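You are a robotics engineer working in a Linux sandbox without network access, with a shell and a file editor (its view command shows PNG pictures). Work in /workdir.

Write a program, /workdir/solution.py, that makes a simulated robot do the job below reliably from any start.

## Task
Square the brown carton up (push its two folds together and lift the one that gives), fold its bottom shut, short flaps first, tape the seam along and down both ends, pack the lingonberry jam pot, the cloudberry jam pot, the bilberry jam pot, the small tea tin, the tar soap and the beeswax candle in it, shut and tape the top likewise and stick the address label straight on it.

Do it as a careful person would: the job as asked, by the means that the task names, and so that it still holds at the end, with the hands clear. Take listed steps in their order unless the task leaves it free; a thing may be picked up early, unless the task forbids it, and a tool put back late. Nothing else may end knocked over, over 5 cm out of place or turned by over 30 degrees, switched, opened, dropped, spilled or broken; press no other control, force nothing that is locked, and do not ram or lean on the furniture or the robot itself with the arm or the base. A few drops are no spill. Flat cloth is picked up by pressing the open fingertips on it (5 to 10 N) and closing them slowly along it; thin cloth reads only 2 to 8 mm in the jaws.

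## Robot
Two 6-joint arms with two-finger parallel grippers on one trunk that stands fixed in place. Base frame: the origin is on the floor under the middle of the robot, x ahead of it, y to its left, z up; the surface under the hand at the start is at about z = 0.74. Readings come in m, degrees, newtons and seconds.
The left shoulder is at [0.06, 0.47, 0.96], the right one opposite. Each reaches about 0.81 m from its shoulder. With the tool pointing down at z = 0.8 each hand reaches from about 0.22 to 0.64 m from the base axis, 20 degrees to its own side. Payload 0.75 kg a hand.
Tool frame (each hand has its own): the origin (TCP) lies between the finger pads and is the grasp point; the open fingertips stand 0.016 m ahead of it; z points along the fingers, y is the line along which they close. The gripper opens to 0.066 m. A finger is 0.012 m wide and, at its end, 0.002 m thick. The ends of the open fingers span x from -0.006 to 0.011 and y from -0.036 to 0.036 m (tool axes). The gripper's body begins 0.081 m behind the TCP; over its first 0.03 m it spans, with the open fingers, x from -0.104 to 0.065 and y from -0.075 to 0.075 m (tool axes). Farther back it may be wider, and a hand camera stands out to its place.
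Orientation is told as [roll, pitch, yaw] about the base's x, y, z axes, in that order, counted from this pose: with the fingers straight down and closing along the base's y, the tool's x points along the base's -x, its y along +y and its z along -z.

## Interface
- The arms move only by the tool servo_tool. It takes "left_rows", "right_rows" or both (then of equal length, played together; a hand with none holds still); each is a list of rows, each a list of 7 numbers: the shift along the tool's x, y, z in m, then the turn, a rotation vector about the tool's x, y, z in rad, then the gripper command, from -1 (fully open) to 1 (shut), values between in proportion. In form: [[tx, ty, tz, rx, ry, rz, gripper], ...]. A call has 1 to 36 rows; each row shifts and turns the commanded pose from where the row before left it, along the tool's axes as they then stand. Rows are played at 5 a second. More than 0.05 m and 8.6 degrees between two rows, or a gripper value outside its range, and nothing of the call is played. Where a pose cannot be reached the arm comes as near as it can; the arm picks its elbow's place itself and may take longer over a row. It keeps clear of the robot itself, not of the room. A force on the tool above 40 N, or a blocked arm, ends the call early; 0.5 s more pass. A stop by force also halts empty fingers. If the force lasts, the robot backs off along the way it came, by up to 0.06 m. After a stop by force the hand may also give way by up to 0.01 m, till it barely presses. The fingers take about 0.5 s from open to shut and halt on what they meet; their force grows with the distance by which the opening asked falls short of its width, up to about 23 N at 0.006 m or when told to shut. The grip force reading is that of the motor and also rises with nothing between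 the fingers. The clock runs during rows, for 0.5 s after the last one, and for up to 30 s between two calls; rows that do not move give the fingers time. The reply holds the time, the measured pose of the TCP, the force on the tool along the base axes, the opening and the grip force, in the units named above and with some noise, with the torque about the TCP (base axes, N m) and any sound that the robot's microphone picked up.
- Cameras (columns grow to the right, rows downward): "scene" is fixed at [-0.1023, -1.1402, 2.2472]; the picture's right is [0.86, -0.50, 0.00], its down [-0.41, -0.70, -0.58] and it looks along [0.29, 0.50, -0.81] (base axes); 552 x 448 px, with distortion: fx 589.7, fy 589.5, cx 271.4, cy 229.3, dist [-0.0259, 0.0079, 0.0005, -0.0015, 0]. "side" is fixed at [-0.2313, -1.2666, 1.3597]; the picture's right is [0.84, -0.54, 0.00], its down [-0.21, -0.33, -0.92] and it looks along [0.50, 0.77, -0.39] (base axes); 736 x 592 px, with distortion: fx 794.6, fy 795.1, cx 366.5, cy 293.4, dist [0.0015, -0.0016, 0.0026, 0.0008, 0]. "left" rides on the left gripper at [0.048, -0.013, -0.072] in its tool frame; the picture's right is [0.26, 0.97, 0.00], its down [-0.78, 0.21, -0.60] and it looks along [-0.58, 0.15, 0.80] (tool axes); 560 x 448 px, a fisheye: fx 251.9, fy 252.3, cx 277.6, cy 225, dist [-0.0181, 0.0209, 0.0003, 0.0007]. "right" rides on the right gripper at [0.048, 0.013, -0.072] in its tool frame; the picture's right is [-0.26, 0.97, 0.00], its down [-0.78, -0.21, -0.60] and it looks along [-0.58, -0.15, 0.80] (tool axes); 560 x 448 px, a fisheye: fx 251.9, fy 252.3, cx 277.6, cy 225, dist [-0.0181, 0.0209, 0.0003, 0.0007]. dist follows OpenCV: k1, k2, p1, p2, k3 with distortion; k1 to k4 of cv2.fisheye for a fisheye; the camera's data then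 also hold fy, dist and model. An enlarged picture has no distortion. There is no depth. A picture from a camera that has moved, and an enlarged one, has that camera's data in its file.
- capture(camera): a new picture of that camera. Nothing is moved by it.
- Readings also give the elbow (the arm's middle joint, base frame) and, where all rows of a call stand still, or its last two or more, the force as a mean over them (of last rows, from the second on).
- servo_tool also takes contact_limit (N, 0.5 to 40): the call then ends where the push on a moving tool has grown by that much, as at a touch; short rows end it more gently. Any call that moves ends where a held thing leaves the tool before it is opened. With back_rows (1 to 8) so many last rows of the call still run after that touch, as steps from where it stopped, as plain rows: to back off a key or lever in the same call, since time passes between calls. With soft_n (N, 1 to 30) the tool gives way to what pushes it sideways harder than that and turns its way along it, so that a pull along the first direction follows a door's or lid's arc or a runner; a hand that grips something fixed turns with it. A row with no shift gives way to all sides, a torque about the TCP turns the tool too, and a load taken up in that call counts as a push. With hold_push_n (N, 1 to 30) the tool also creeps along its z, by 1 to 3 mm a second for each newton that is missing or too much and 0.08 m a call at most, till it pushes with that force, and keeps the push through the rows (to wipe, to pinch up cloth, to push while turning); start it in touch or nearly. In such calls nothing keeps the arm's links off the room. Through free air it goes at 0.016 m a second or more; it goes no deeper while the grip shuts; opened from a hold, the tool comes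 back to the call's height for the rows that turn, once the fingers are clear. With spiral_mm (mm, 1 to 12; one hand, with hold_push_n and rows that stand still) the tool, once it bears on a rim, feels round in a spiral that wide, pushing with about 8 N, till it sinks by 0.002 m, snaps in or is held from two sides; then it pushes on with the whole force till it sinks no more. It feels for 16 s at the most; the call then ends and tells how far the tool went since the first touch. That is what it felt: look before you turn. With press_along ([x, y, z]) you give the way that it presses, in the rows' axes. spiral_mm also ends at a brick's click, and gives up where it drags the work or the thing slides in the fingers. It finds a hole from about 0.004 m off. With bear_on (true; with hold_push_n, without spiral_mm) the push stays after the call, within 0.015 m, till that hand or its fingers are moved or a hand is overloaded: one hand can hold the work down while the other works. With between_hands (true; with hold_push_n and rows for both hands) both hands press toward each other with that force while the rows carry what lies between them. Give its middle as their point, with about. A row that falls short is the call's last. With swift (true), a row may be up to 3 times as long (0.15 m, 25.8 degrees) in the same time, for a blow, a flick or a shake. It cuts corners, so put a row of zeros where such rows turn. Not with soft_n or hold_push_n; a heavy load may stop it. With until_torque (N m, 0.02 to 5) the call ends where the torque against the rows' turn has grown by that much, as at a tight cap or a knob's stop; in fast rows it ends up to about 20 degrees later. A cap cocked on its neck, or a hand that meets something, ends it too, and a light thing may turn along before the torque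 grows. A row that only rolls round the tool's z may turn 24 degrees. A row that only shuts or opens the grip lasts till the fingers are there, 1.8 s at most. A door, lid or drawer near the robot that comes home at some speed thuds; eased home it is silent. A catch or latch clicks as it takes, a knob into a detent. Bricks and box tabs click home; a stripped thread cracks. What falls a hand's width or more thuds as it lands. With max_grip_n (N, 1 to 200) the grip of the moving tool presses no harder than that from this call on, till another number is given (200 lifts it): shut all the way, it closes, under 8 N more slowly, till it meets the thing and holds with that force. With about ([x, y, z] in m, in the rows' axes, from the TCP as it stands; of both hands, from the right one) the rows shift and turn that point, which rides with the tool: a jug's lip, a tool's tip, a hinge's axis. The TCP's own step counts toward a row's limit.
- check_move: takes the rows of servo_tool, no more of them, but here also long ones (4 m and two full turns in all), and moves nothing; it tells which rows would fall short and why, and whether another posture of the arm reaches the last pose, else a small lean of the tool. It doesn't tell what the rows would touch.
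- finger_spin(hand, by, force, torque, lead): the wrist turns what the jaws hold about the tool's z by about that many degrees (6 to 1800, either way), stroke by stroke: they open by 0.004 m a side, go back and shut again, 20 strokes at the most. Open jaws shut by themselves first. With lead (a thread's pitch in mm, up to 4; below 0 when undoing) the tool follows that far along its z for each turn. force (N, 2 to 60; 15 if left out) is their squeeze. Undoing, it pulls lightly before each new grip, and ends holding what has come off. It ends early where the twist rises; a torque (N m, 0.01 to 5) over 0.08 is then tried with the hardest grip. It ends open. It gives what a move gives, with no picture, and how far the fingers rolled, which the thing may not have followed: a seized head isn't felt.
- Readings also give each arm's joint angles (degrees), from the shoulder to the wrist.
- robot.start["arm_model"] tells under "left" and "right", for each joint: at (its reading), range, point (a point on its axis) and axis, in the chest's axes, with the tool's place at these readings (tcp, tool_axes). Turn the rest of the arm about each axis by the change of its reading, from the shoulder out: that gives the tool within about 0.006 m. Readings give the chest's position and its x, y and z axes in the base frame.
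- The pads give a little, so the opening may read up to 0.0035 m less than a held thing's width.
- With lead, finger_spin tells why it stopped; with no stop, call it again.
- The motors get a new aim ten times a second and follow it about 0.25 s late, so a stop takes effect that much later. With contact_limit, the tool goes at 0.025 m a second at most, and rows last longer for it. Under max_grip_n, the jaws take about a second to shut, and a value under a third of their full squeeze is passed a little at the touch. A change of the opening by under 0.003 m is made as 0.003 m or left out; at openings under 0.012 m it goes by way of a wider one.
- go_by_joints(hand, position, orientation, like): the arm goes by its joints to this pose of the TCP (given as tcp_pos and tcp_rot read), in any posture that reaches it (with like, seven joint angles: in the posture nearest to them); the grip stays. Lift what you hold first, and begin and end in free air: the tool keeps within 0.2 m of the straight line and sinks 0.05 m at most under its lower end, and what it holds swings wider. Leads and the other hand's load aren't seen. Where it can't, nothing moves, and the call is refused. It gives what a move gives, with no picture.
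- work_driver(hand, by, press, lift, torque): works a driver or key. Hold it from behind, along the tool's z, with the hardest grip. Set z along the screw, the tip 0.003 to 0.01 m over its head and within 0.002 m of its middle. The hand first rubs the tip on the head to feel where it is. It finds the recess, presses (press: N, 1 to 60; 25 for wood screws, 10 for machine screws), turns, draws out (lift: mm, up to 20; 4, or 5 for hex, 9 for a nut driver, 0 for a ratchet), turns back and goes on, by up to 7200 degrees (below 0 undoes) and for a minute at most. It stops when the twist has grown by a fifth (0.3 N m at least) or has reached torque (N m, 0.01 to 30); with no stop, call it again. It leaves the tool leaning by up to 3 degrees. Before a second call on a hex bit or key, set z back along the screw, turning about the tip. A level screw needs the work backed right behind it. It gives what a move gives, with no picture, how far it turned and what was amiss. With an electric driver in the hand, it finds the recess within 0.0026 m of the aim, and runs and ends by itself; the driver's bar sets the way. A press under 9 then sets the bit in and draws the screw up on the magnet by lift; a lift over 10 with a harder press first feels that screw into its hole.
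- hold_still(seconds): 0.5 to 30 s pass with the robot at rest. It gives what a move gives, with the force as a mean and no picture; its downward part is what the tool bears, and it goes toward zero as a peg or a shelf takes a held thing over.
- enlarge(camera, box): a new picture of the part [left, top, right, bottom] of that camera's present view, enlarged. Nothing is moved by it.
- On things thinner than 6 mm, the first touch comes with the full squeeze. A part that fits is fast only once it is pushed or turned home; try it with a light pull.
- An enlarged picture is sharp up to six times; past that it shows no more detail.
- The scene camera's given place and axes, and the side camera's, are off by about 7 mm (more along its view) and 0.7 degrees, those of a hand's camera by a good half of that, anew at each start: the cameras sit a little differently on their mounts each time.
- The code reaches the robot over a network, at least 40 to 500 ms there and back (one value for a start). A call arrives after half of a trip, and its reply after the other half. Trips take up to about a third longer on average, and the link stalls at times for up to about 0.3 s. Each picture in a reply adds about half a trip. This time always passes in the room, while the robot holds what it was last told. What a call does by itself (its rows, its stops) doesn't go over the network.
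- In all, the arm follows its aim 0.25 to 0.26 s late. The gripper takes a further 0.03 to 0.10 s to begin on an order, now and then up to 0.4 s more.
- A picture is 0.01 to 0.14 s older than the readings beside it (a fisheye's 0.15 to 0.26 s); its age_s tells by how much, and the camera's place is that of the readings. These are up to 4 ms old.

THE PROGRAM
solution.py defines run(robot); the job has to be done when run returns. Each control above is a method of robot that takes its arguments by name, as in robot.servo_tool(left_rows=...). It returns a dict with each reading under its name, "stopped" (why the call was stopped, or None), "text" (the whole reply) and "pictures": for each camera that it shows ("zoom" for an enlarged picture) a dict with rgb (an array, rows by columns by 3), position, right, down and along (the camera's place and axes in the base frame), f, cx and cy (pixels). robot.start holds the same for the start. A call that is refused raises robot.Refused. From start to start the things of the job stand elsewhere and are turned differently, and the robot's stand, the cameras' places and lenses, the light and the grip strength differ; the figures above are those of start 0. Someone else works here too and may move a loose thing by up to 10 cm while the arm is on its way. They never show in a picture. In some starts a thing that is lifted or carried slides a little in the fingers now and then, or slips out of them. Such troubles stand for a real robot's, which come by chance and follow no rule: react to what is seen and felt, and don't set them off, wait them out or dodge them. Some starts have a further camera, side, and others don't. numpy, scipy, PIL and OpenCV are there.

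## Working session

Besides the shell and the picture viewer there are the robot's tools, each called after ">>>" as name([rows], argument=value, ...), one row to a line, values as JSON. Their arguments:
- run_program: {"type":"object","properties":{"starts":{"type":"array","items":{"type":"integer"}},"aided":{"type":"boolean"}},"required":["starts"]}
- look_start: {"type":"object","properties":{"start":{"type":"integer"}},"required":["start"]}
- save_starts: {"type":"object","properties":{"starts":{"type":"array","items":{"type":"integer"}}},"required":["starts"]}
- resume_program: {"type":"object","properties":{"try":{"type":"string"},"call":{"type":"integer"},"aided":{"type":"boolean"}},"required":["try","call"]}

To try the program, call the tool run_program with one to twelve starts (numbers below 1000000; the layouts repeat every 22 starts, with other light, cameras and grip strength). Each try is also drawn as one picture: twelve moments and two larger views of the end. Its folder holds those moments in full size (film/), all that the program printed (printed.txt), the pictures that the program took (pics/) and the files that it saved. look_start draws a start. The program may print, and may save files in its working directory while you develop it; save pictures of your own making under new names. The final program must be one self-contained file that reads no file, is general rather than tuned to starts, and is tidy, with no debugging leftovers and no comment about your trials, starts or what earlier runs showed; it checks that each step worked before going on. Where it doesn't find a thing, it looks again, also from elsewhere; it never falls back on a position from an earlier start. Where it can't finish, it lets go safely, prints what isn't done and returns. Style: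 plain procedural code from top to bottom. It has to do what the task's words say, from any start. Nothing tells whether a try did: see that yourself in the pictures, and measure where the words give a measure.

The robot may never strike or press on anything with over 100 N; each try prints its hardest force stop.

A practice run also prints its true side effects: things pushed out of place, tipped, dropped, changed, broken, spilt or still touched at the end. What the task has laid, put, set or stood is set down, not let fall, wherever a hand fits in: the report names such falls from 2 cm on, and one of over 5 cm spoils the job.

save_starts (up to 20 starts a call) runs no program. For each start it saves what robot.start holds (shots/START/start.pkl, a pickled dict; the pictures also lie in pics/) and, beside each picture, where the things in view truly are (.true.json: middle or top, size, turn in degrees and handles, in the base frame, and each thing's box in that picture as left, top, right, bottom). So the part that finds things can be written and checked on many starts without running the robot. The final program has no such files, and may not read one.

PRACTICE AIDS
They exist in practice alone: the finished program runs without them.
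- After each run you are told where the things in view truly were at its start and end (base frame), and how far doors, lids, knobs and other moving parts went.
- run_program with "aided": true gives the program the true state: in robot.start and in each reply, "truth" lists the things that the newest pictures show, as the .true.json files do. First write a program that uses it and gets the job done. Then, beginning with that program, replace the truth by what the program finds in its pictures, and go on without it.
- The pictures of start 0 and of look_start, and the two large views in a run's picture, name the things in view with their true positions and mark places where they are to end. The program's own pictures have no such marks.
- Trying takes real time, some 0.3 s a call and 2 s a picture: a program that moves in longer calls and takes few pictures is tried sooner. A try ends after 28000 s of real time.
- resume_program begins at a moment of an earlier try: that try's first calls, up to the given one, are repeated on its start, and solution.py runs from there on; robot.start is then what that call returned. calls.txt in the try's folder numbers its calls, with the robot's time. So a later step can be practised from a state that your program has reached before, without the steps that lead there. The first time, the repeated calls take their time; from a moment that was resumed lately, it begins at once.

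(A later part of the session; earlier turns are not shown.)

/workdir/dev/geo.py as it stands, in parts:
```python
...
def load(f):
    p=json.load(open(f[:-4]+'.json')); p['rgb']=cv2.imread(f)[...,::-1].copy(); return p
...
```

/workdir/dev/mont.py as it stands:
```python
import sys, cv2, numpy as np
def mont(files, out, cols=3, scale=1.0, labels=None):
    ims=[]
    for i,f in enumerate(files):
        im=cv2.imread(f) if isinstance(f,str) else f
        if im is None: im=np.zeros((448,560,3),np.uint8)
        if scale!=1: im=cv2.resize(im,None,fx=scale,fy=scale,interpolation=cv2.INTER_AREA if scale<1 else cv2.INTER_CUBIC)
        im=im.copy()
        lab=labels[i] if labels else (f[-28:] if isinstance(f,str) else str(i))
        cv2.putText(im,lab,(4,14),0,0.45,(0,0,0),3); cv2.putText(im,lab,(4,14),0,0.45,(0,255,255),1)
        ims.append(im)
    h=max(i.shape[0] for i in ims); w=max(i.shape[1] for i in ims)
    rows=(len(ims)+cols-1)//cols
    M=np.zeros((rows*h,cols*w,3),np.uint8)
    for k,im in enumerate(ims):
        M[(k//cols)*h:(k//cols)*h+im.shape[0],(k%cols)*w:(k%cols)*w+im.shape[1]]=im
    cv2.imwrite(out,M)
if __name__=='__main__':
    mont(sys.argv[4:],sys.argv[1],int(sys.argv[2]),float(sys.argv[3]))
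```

View /workdir/v/a.png

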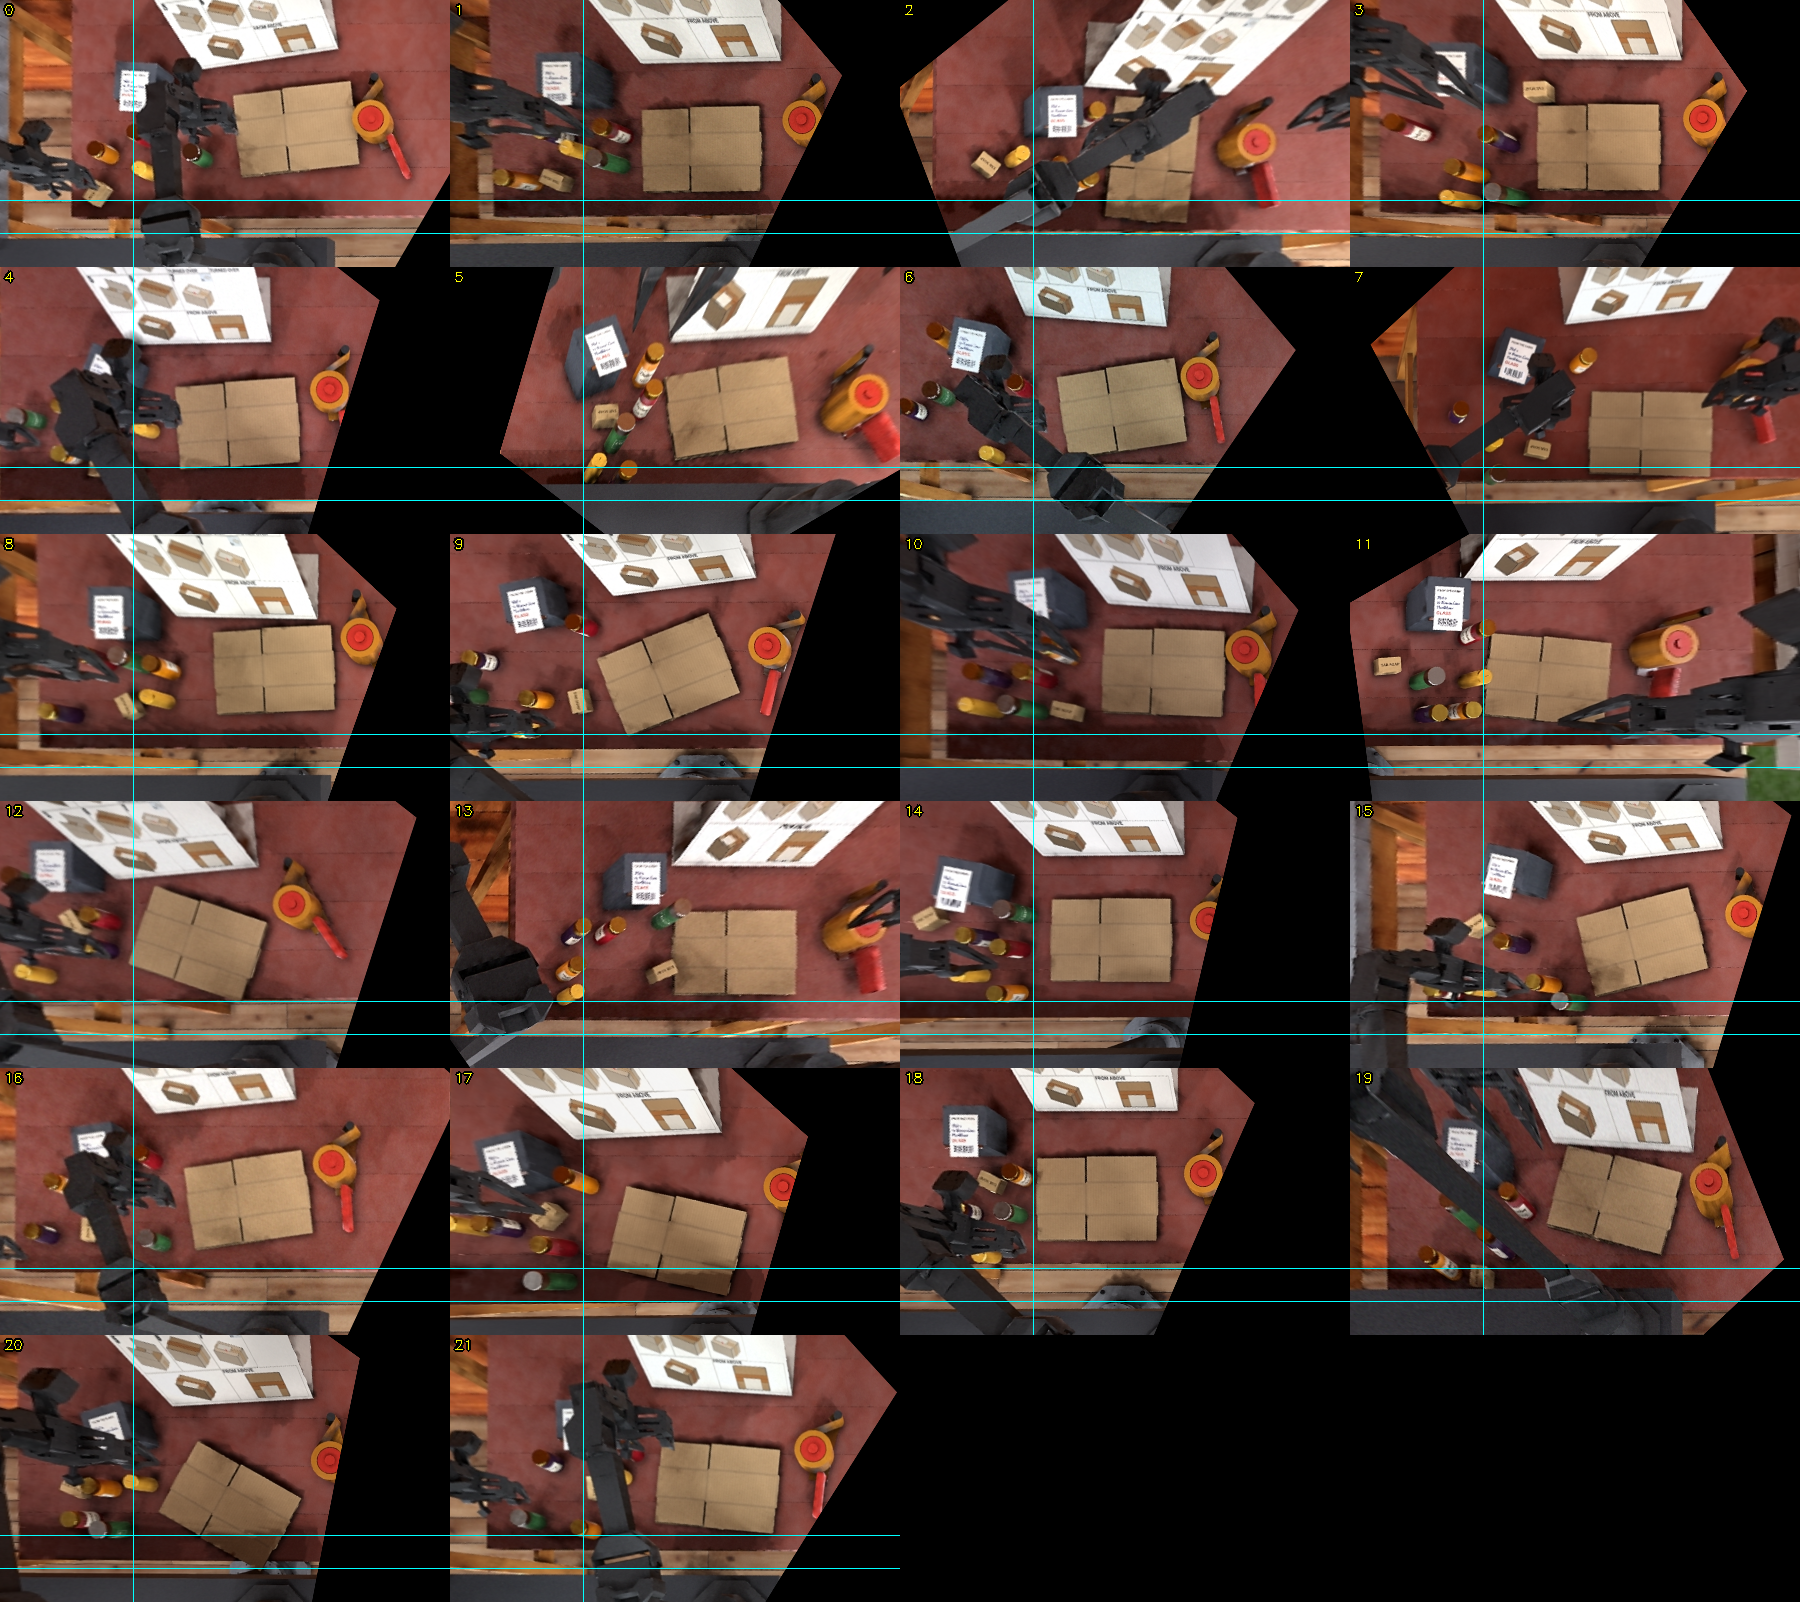

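```bash
cd /workdir
cat > dev/lib.py <<'EOF'
import numpy as np, cv2, json, pickle, time
from scipy.spatial.transform import Rotation as Rot
TABLE=0.74
R0=np.diag([-1.,1.,-1.])
X,Y,Z=np.eye(3)
S={'n':0}
HANDS=('left','right')
def vec(*a): return np.array(a,float)
def unit(v): v=np.asarray(v,float); return v/np.linalg.norm(v)
def turn(axis,deg): return Rot.from_rotvec(unit(axis)*np.radians(deg)).as_matrix()
def rot_of(rpy): return Rot.from_euler('xyz',rpy,degrees=True).as_matrix()@R0
def rpy_of(R): return Rot.from_matrix(R@R0).as_euler('xyz',degrees=True)
def rotvec(R): return Rot.from_matrix(R).as_rotvec()
def frame(z,y):
    z=unit(z); y=unit(y-(y@z)*z); return np.c_[np.cross(y,z),y,z]
def call(name,**kw):
    S['n']+=1
    r=getattr(ROBOT,name)(**kw)
    if 't' in r: S['r']={k:v for k,v in r.items() if k not in('pictures','text')}
    if r.get('truth'): S['T']={t['name'].replace('brown carton ',''):t for t in r['truth']}
    if name!='servo_tool': dump()
    return r
def dump():
    with open('state.pk','ab') as f: pickle.dump(S,f)
def read(h): r=S['r']; return np.array(r[h+'_tcp_pos']),rot_of(r[h+'_tcp_rot'])
def begin(robot):
    global ROBOT
    ROBOT=robot
    if RESUME:
        S.update(pickle.loads(RESUME)); return
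    S['r']={k:v for k,v in robot.start.items() if k not in('pictures','text')}
    S['cams']={k:{a:b for a,b in v.items() if a!='rgb'} for k,v in robot.start['pictures'].items()}
    if robot.start.get('truth'): S['T']={t['name'].replace('brown carton ',''):t for t in robot.start['truth']}
    for h in HANDS: S[h]=list(read(h))+[-1.]
def grip_for(gap): return float(np.clip(1-2*gap/0.066,-1,1))
def move(left=None,right=None,v=0.15,w=35,hold=1,quiet=False,**opt):
    """each hand: a list of (p,R,g) waypoints (None keeps the value)"""
    ways={h:([t] if isinstance(t,tuple) else t) for h,t in (('left',left),('right',right)) if t is not None}
    m=max(len(t) for t in ways.values())
    cur={h:list(S[h]) for h in ways}; poses={h:[] for h in ways}
    for i in range(m):
        nxt={}; n=1
        for h,t in ways.items():
            wp=tuple(t[min(i,len(t)-1)])+(None,None)
            nxt[h]=[cur[h][k] if wp[k] is None else wp[k] for k in range(3)]
            n=max(n,int(np.ceil(np.linalg.norm(nxt[h][0]-cur[h][0])/(v*0.2)-1e-6)),int(np.ceil(np.degrees(np.linalg.norm(rotvec(cur[h][1].T@nxt[h][1])))/(w*0.2)-1e-6)))
        for h in ways:
            a,b=cur[h],nxt[h]; rv=rotvec(a[1].T@b[1])
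            poses[h]+=[[a[0]+(b[0]-a[0])*k/n,a[1]@Rot.from_rotvec(rv*k/n).as_matrix(),b[2]] for k in range(1,n+1)]
        cur=nxt
    for h in ways: poses[h]+=[poses[h][-1]]*hold
    N=len(poses[h])
    for i in range(0,N,36):
        kw={}
        for h in ways:
            rows=[]; a=S[h]
            for b in poses[h][i:i+36]:
                rows.append([float(x) for x in np.r_[a[1].T@(b[0]-a[0]),rotvec(a[1].T@b[1]),b[2]]]); a=b
            kw[h+'_rows']=rows
        r=call('servo_tool',**kw,**opt)
        for h in ways: S[h]=list(poses[h][i:i+36][-1])
        extra=[l for l in r['text'].split('\n') if not l.startswith(('t:','left_','right_','chest','left joints allow','right joints allow'))]
        if extra: print('  !!',extra)
        if r['stopped']:
            for h in ways: S[h][:2]=read(h)
            dump(); break
        dump()
    if not quiet:
        for h in ways: show(h)
    return r
def show(h):
    r=S['r']; p,R=read(h)
    print(f"[{S['n']}] {h[0]} p",p.round(3),'e',((p-S[h][0])*1000).round().astype(int),np.degrees(rotvec(R@S[h][1].T)).round(1),'F',np.round(r.get(h+'_mean force',r[h+'_force'])).astype(int),'gap',r[h+'_finger_gap'],'j',np.delete(np.round(r[h+'_joint angles']).astype(int),2))
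def snap(P,size=0.35,cams=('side','scene')):
    for c in cams:
        p=S['cams'][c]; d=np.asarray(P)-p['position']; z=d@p['along']
        u=p['cx']+p['f']*(d@p['right'])/z; v=p['cy']+p['f']*(d@p['down'])/z; k=p['f']*size/z/2
        W,H=(736,592) if c=='side' else (552,448)
        call('enlarge',camera=c,box=[int(max(0,u-k*1.2)),int(max(0,v-k)),int(min(W,u+k*1.2)),int(min(H,v+k))])
def angles():
    print('   ',{k:t['now'] for k,t in S['T'].items() if 'now' in t},{k:(t.get('centre',t.get('top')),t['yaw'],t.get('tilt')) for k,t in S['T'].items() if k in('brown carton','inside','red tape gun')})
EOF
cat > dev/build.py <<'EOF'
import sys,pickle,glob
exp=sys.argv[1]; res=None
if len(sys.argv)>2:
    d=glob.glob(f'/workdir/runs/{sys.argv[2]}*')[0]; n=int(sys.argv[3])
    f=open(glob.glob(d+'/**/state.pk',recursive=True)[0],'rb')
    while True:
        try: S=pickle.load(f)
        except EOFError: break
        if S['n']==n: res=pickle.dumps(S)
    assert res; print(d)
open('/workdir/solution.py','w').write(f'RESUME={res!r}\n'+open('/workdir/dev/lib.py').read()+'\n'+open(exp).read())
EOF
cat > dev/e.py <<'EOF'
def run(robot):
    begin(robot)
    move(right=(vec(0.33,-0.58,0.92),R0)); call('capture',camera='right')
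    move(right=(vec(0.50,-0.58,0.88),R0)); call('capture',camera='right')
    call('enlarge',camera='right',box=[130,60,430,300])
    move(right=(vec(0.45,-0.4,0.95),R0))
    snap(vec(0.6,-0.57,0.77),0.13,['side'])
    snap(vec(0.5,-0.55,0.77),0.3)
    # gripper profile views
    c=S['cams']['side']['position']; P=vec(0.45,-0.4,0.95); d=P-c; az=np.degrees(np.arctan2(d[1],d[0]))
    move(right=(vec(0.45,-0.4,0.90),turn(Z,az)@R0)); snap(vec(0.45,-0.4,0.96),0.2,['side'])
    move(right=(None,None,1.),hold=4); snap(vec(0.45,-0.4,0.96),0.2,['side'])
    move(right=(None,turn(Z,az-90)@R0)); snap(vec(0.45,-0.4,0.96),0.2,['side'])
    angles()
EOF
python3 dev/build.py dev/e.py
```

```text
(no output)
```

>>> run_program(starts=[11], aided=true)

```text
start 11: the program ran to its end; ended at 17 s after 15 calls; force stops 0; side effects: none; picture: runs/005_start11/film.png
truly, at the start (base frame, m): brown carton middle [0.463, -0.125, 0.742], turned -96.0 degrees; lingonberry jam pot middle [0.582, 0.04, 0.771], turned -177.0 degrees; brown carton inside top [0.422, -0.121, 0.818], turned -96.0 degrees; cloudberry jam pot middle [0.36, 0.078, 0.771], turned 178.0 degrees; bilberry jam pot middle [0.352, 0.171, 0.771], turned 70.0 degrees; small tea tin middle [0.45, 0.185, 0.774], turned -1.0 degrees; tar soap middle [0.494, 0.282, 0.753], turned -86.0 degrees; beeswax candle middle [0.452, 0.042, 0.769], turned -46.0 degrees; address label middle [0.625, 0.159, 0.815], turned -93.0 degrees; brown carton left bottom flap middle [0.384, -0.087, 0.748], turned to 0.0 degrees (shut 90.0, open 0.0); brown carton front bottom flap middle [0.378, -0.117, 0.742], turned to 0.0 degrees (shut 90.0, open 0.0); brown carton left wall middle [0.466, -0.095, 0.748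], turned to 2.0 degrees (shut 90.0, open 0.0); brown carton back bottom flap middle [0.363, -0.266, 0.751], turned to 0.0 degrees (shut 90.0, open 0.0); brown carton right bottom flap middle [0.364, -0.296, 0.744], turned to -0.0 degrees (shut 90.0, open 0.0); brown carton back wall middle [0.449, -0.274, 0.751], turned to 178.0 degrees (shut 90.0, open 0.0); brown carton right wall middle [0.446, -0.304, 0.744], turned to 2.0 degrees (shut 90.0, open 0.0)
truly, at the end (base frame, m): brown carton middle [0.463, -0.125, 0.742], turned -96.0 degrees; lingonberry jam pot middle [0.582, 0.04, 0.771], turned -177.0 degrees; brown carton inside top [0.422, -0.121, 0.818], turned -96.0 degrees; cloudberry jam pot middle [0.36, 0.078, 0.771], turned 178.0 degrees; bilberry jam pot middle [0.352, 0.171, 0.771], turned 70.0 degrees; small tea tin middle [0.45, 0.185, 0.774], turned -1.0 degrees; tar soap middle [0.494, 0.282, 0.753], turned -86.0 degrees; beeswax candle middle [0.452, 0.042, 0.769], turned -46.0 degrees; address label middle [0.625, 0.159, 0.815], turned -93.0 degrees; brown carton right wall middle [0.446, -0.304, 0.744], turned to 2.0 degrees (shut 90.0, open 0.0); red tape gun middle [0.505, -0.51, 0.769], turned -11.0 degrees; brown carton right top flap middle [0.528, -0.312, 0.744], turned to -0.0 degrees (shut 90.0, open 0.0); brown carton back wall middle [0.449, -0.274, 0.751], turned to 178.0 degrees (shut 90.0, open 0.0); brown carton right bottom flap middle [0.364, -0.296, 0.744], turned to -0.0 degrees (shut 90.0, open 0.0); brown carton back top flap middle [0.535, -0.283, 0.751], turned to 0.0 degrees (shut 90.0, open 0.0); brown carton back bottom flap middle [0.363, -0.266, 0.751], turned to 0.0 degrees (shut 90.0, open 0.0)
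truly, parts that move: brown carton left bottom flap turns from 90 (shut) to 0 (open) degrees: 0 at the start, 0 to 0 on the way, 0 at the end; brown carton front bottom flap turns from 90 (shut) to 0 (open) degrees: 0 at the start, 0 to 0 on the way, 0 at the end; brown carton left wall turns from 90 (shut) to 0 (open) degrees: 2 at the start, 2 to 2 on the way, 2 at the end; brown carton back bottom flap turns from 90 (shut) to 0 (open) degrees: 0 at the start, 0 to 0 on the way, 0 at the end; brown carton right bottom flap turns from 90 (shut) to 0 (open) degrees: -0 at the start, -0 to -0 on the way, -0 at the end; brown carton back wall turns from 90 (shut) to 0 (open) degrees: 178 at the start, 178 to 178 on the way, 178 at the end; brown carton right wall turns from 90 (shut) to 0 (open) degrees: 2 at the start, 2 to 2 on the way, 2 at the end; brown carton right top flap turns from 90 (shut) to 0 (open) degrees: -0 at the start, -0 to -0 on the way, -0 at the end
[1] r p [ 0.328 -0.575  0.917] e [-2  5 -3] [0.9 0.5 0.3] F [-5  2  1] gap 0.066 j [-22  -6 125   1  61 -23]
[3] r p [ 0.497 -0.575  0.876] e [-3  5 -4] [1.  0.1 0.2] F [-10   3   0] gap 0.066 j [-14  25  91   1  64 -15]
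[6] r p [ 0.45  -0.399  0.943] e [ 0  1 -7] [0.7 0.9 0.3] F [ 8  1 -2] gap 0.066 j [10 11 98  1 71  9]
[10] r p [ 0.451 -0.399  0.904] e [1 1 4] [ 1.  -0.2 -0.2] F [1 0 4] gap 0.066 j [ 10  14 103   1  63 -42]
[12] r p [ 0.45  -0.398  0.903] e [0 2 3] [ 0.9 -0.2 -0. ] F [0 0 3] gap 0.0 j [ 10  14 103   1  63 -42]
[14] r p [ 0.45  -0.399  0.901] e [0 1 1] [ 0.8 -0.3  0.2] F [-4 -1  0] gap 0.0 j [ 10  14 104   1  63  47]
    {'right wall': 2.0, 'right top flap': -0.0, 'back wall': 178.0, 'right bottom flap': -0.0, 'back top flap': 0.0, 'back bottom flap': 0.0} {'brown carton': ([0.463, -0.125, 0.742], -96.0, 0), 'inside': ([0.422, -0.121, 0.818], -96.0, None), 'red tape gun': ([0.505, -0.51, 0.769], -11.0, 0)}
```

```bash
cd /workdir; ls runs/005_start11 runs/005_start11/pics | tr '\n' ' '; python3 dev/mont.py v/a.png 3 0.9 $(ls runs/005_start11/pics/*.png | grep -v /000_)
```

```text
runs/005_start11: calls.txt film film.png pics printed.txt solution.py state.pk  runs/005_start11/pics: 000_left.json 000_left.png 000_right.json 000_right.png 000_scene.json 000_scene.png 000_side.json 000_side.png 002_right.json 002_right.png 005_right.json 005_right.png 006_zoom.json 006_zoom.png 008_zoom.json 008_zoom.png 009_zoom.json 009_zoom.png 010_zoom.json 010_zoom.png 012_zoom.json 012_zoom.png 015_zoom.json 015_zoom.png 017_zoom.json 017_zoom.png 
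```

View /workdir/v/a.png

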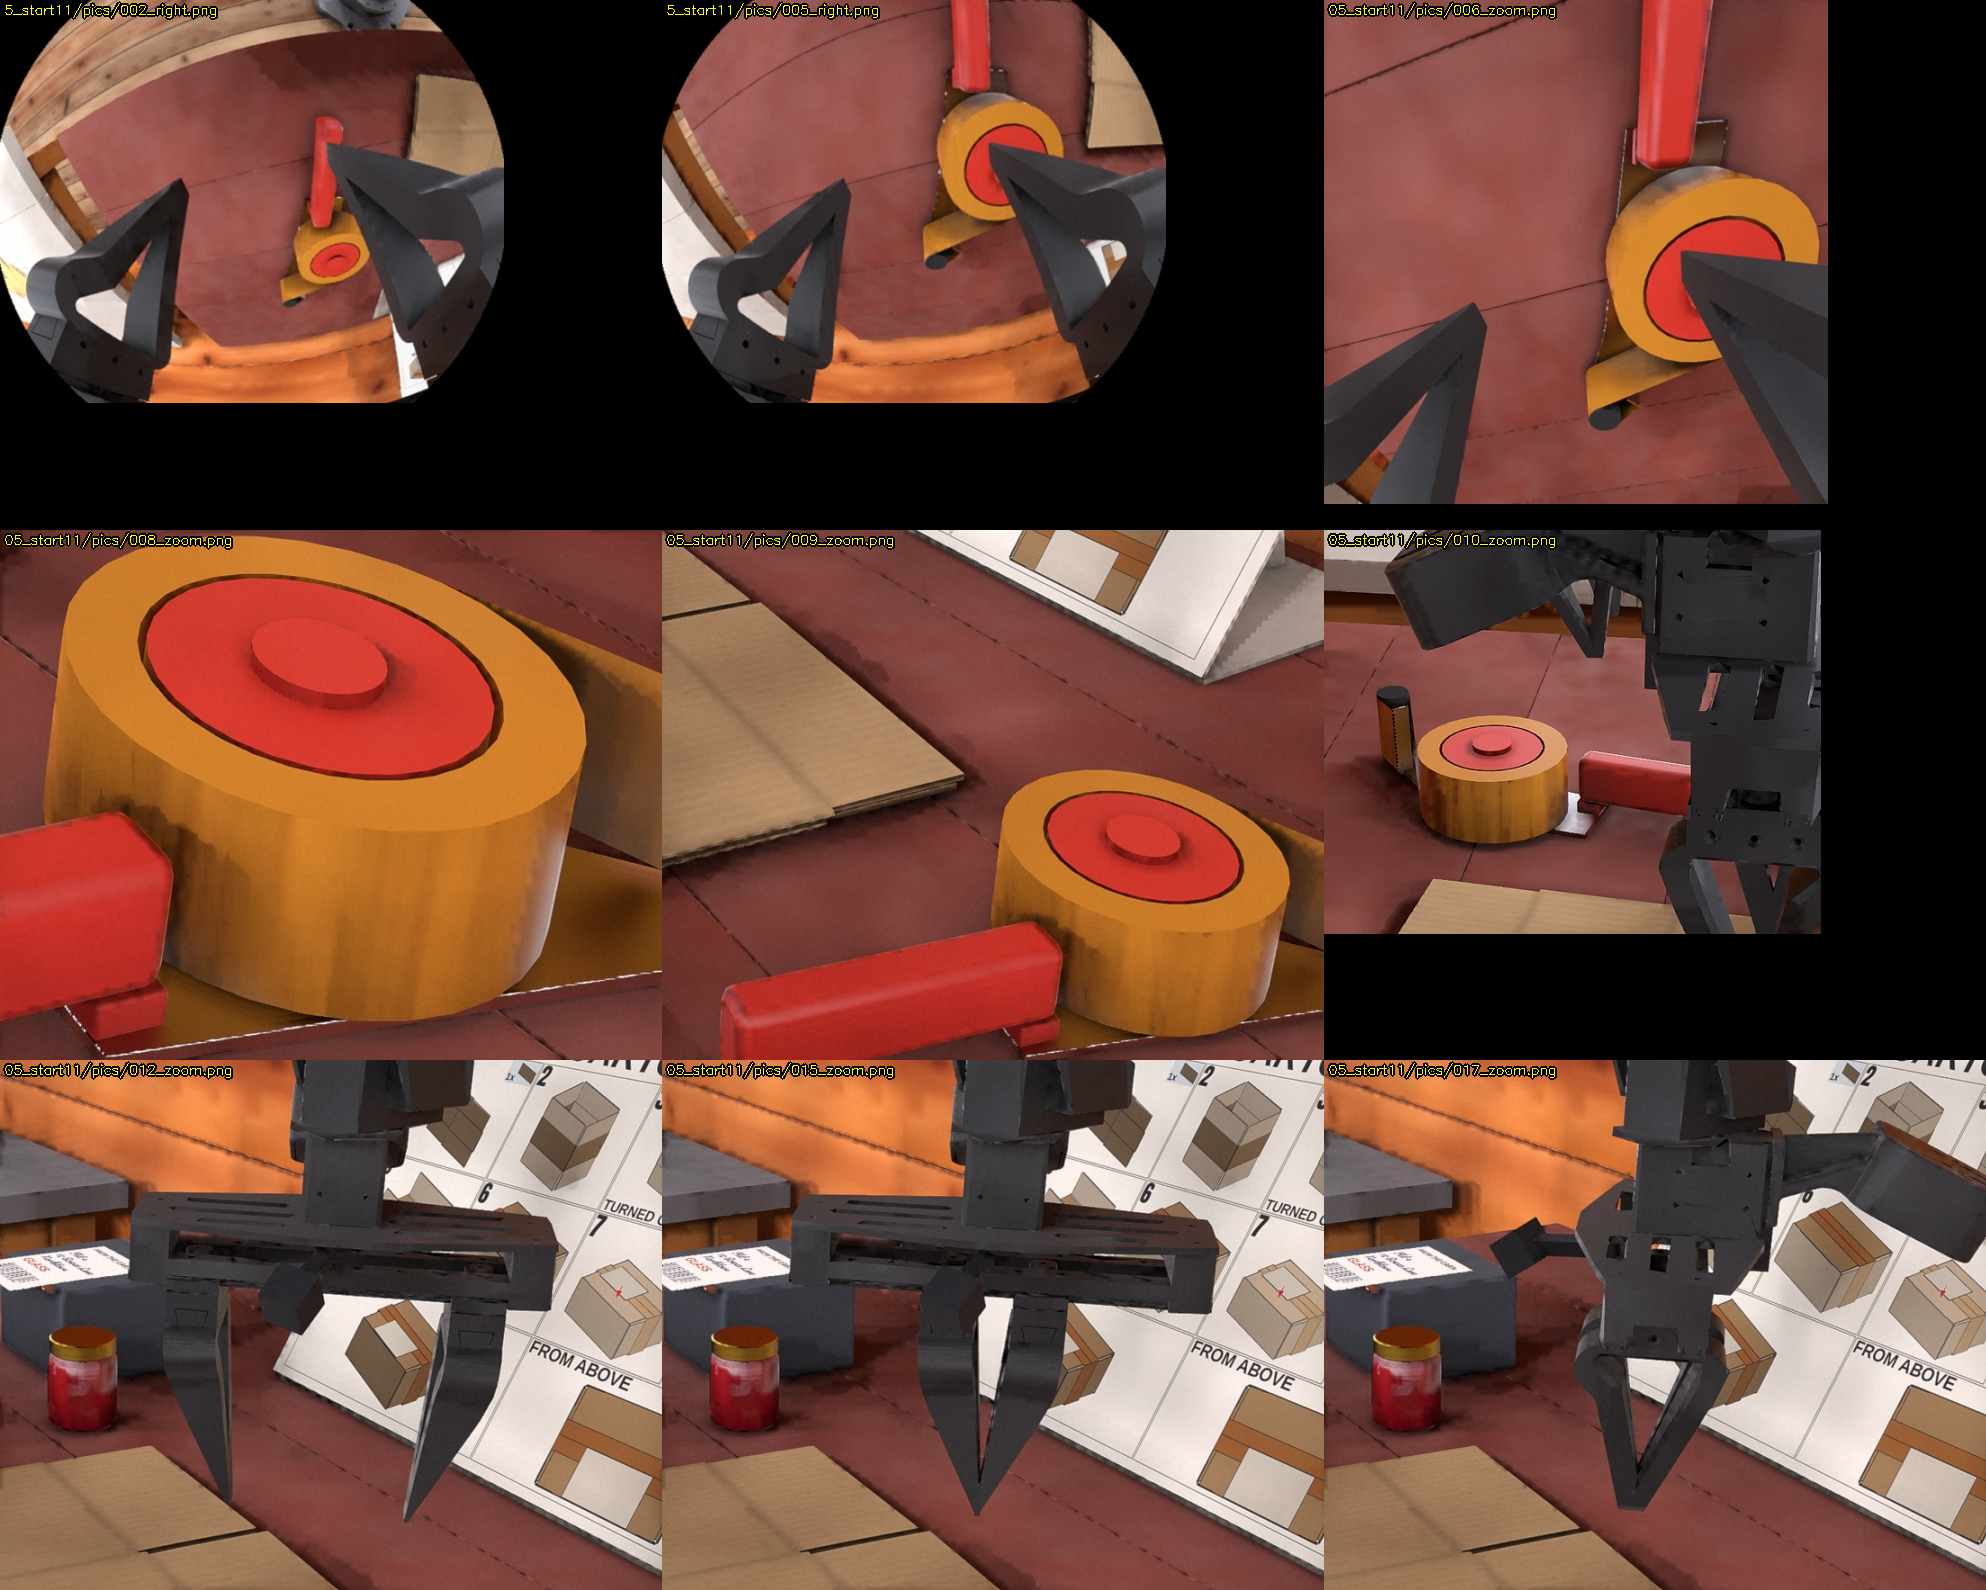

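```bash
cd /workdir; python3 - <<'EOF'
s=open('dev/lib.py').read()
s=s.replace("""    if name!='servo_tool': dump()
""","""    for c,p in r.get('pictures',{}).items():
        f=f"p{S['n']:03d}_{kw.get('camera')}"
        cv2.imwrite(f+'.png',p['rgb'][...,::-1]); json.dump({k:(v.tolist() if hasattr(v,'tolist') else v) for k,v in p.items() if k!='rgb'},open(f+'.json','w'))
    if name!='servo_tool': dump()
""")
s+='''
def look_from(h,C,P,up):
    """tool pose with the camera at C looking at P; up = world direction of tool +x roughly"""
    a=vec(-0.58,0.15 if h=='left' else -0.15,0.80); o=vec(0.048,-0.013 if h=='left' else 0.013,-0.072)
    A=frame(a,np.cross(a,X)); d=unit(P-C); B=frame(d,np.cross(d,up)); R=B@A.T
    return C-R@o,R
'''
open('dev/lib.py','w').write(s)
EOF
cat > dev/e.py <<'EOF'
def run(robot):
    begin(robot)
    move(right=(vec(0.45,-0.5,0.95),R0,-1.))
    for P in (vec(0.50,-0.53,0.95),vec(0.60,-0.55,0.90)):
        move(right=(P,R0)); call('capture',camera='right')
    H=vec(0.64,-0.555,0.77)
    for C,up in ((vec(0.62,-0.555,0.98),-X),(vec(0.66,-0.42,0.93),Y+Z),(vec(0.56,-0.46,0.92),Y-X+Z)):
        p,R=look_from('right',C,H,up)
        move(right=(p,R)); call('capture',camera='right'); call('enlarge',camera='right',box=[200,160,360,290])
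    move(right=(vec(0.4,-0.4,0.98),R0))
    snap(H,0.1,['scene'])
    angles()
EOF
python3 dev/build.py dev/e.py 005 15
```

```text
/workdir/runs/005_start11
```

>>> resume_program(try="005_start11", call=15, aided=true)

```text
start 11: the program ran to its end; ended at 30 s after 16 calls; force stops 0; side effects: none; picture: runs/006_start11/film.png
truly, at the start (base frame, m): brown carton middle [0.463, -0.125, 0.742], turned -96.0 degrees; lingonberry jam pot middle [0.582, 0.04, 0.771], turned -177.0 degrees; brown carton inside top [0.422, -0.121, 0.818], turned -96.0 degrees; cloudberry jam pot middle [0.36, 0.078, 0.771], turned 178.0 degrees; bilberry jam pot middle [0.352, 0.171, 0.771], turned 70.0 degrees; small tea tin middle [0.45, 0.185, 0.774], turned -1.0 degrees; tar soap middle [0.494, 0.282, 0.753], turned -86.0 degrees; beeswax candle middle [0.452, 0.042, 0.769], turned -46.0 degrees; address label middle [0.625, 0.159, 0.815], turned -93.0 degrees; brown carton left bottom flap middle [0.384, -0.087, 0.748], turned to 0.0 degrees (shut 90.0, open 0.0); brown carton front bottom flap middle [0.378, -0.117, 0.742], turned to 0.0 degrees (shut 90.0, open 0.0); brown carton left wall middle [0.466, -0.095, 0.748], turned to 2.0 degrees (shut 90.0, open 0.0); brown carton back bottom flap middle [0.363, -0.266, 0.751], turned to 0.0 degrees (shut 90.0, open 0.0); brown carton right bottom flap middle [0.364, -0.296, 0.744], turned to -0.0 degrees (shut 90.0, open 0.0); brown carton back wall middle [0.449, -0.274, 0.751], turned to 178.0 degrees (shut 90.0, open 0.0); brown carton right wall middle [0.446, -0.304, 0.744], turned to 2.0 degrees (shut 90.0, open 0.0)
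truly, at the end (base frame, m): brown carton middle [0.463, -0.125, 0.742], turned -96.0 degrees; lingonberry jam pot middle [0.582, 0.04, 0.771], turned -177.0 degrees; brown carton inside top [0.422, -0.121, 0.818], turned -96.0 degrees; cloudberry jam pot middle [0.36, 0.078, 0.771], turned 178.0 degrees; bilberry jam pot middle [0.352, 0.171, 0.771], turned 70.0 degrees; small tea tin middle [0.45, 0.185, 0.774], turned -1.0 degrees; tar soap middle [0.494, 0.282, 0.753], turned -86.0 degrees; beeswax candle middle [0.452, 0.042, 0.769], turned -46.0 degrees; address label middle [0.625, 0.159, 0.815], turned -93.0 degrees; brown carton right bottom flap middle [0.364, -0.296, 0.744], turned to -0.0 degrees (shut 90.0, open 0.0); brown carton right wall middle [0.446, -0.304, 0.744], turned to 2.0 degrees (shut 90.0, open 0.0); brown carton back bottom flap middle [0.363, -0.266, 0.751], turned to 0.0 degrees (shut 90.0, open 0.0); brown carton back wall middle [0.449, -0.274, 0.751], turned to 178.0 degrees (shut 90.0, open 0.0); red tape gun middle [0.505, -0.51, 0.769], turned -11.0 degrees; brown carton right top flap middle [0.528, -0.312, 0.744], turned to -0.0 degrees (shut 90.0, open 0.0); brown carton back top flap middle [0.535, -0.283, 0.751], turned to 0.0 degrees (shut 90.0, open 0.0)
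truly, parts that move: brown carton left bottom flap turns from 90 (shut) to 0 (open) degrees: 0 at the start, 0 to 0 on the way, 0 at the end; brown carton front bottom flap turns from 90 (shut) to 0 (open) degrees: 0 at the start, 0 to 0 on the way, 0 at the end; brown carton left wall turns from 90 (shut) to 0 (open) degrees: 2 at the start, 2 to 2 on the way, 2 at the end; brown carton back bottom flap turns from 90 (shut) to 0 (open) degrees: 0 at the start, 0 to 0 on the way, 0 at the end; brown carton right bottom flap turns from 90 (shut) to 0 (open) degrees: -0 at the start, -0 to -0 on the way, -0 at the end; brown carton back wall turns from 90 (shut) to 0 (open) degrees: 178 at the start, 178 to 178 on the way, 178 at the end; brown carton right wall turns from 90 (shut) to 0 (open) degrees: 2 at the start, 2 to 2 on the way, 2 at the end; brown carton right top flap turns from 90 (shut) to 0 (open) degrees: -0 at the start, -0 to -0 on the way, -0 at the end
[16] r p [ 0.447 -0.496  0.938] e [ -3   4 -12] [ 0.9  1.6 -0.2] F [ 2  0 -6] gap 0.066 j [ -4  10 100   1  71  -4]
[17] r p [ 0.498 -0.527  0.946] e [-2  3 -3] [ 0.9  0.2 -0.2] F [-11   1  -3] gap 0.066 j [-8 19 86  1 75 -8]
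[19] r p [ 0.598 -0.546  0.897] e [-2  5 -3] [ 0.9  0.4 -0.1] F [-16   2  -1] gap 0.066 j [-8 43 55  1 83 -8]
  !! ['right hand out of reach, approached as far as the arm can: row 3 (row 3: joint 2 at its end (1 is at the shoulder); short by 0.006 m and 6.0 degrees)']
[21] r p [ 0.606 -0.547  0.892] e [-19   8   0] [ -5.7 -19.    1.8] F [-10   2   1] gap 0.066 j [ -9  64  17   3 111  -8]
[24] r p [ 0.639 -0.469  0.863] e [-11   5   1] [ -5.8 -19.2   2. ] F [6 0 2] gap 0.066 j [  4  61  29 -12  94  58]
[27] r p [ 0.589 -0.5    0.826] e [ -5   1 -24] [ -5.8 -17.7   1.6] F [13  0 -5] gap 0.066 j [ -1  32  92 -11  35  42]
[30] r p [ 0.366 -0.397  0.882] e [-35   3 -98] [ -6.  -19.4   1.6] F [ 8  2 -4] gap 0.066 j [ 21  -6 136 -22  35  36]
    {'right bottom flap': -0.0, 'right wall': 2.0, 'back bottom flap': 0.0, 'back wall': 178.0, 'right top flap': -0.0, 'back top flap': 0.0} {'brown carton': ([0.463, -0.125, 0.742], -96.0, 0), 'inside': ([0.422, -0.121, 0.818], -96.0, None), 'red tape gun': ([0.505, -0.51, 0.769], -11.0, 0)}
```

```bash
cd /workdir; cat runs/006_start11/calls.txt | tr '\n' ';'; python3 dev/mont.py v/a.png 3 1.15 runs/006_start11/p0*.png
```

```text
1 4.0 s servo_tool;2 4.0 s capture;3 6.0 s servo_tool;4 6.1 s capture;5 6.1 s enlarge;6 8.3 s servo_tool;7 8.4 s enlarge;8 8.5 s enlarge;9 8.6 s enlarge;10 10.9 s servo_tool;11 11.0 s enlarge;12 13.0 s servo_tool;13 13.0 s enlarge;14 16.4 s servo_tool;15 16.5 s enlarge;16 18.5 s servo_tool;17 19.6 s servo_tool;18 19.7 s capture;19 21.3 s servo_tool;20 21.3 s capture;21 22.5 s servo_tool;22 22.6 s capture;23 22.7 s enlarge;24 25.3 s servo_tool;25 25.3 s capture;26 25.4 s enlarge;27 27.2 s servo_tool;28 27.5 s capture;29 27.6 s enlarge;30 30.2 s servo_tool;31 30.2 s enlarge;
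```

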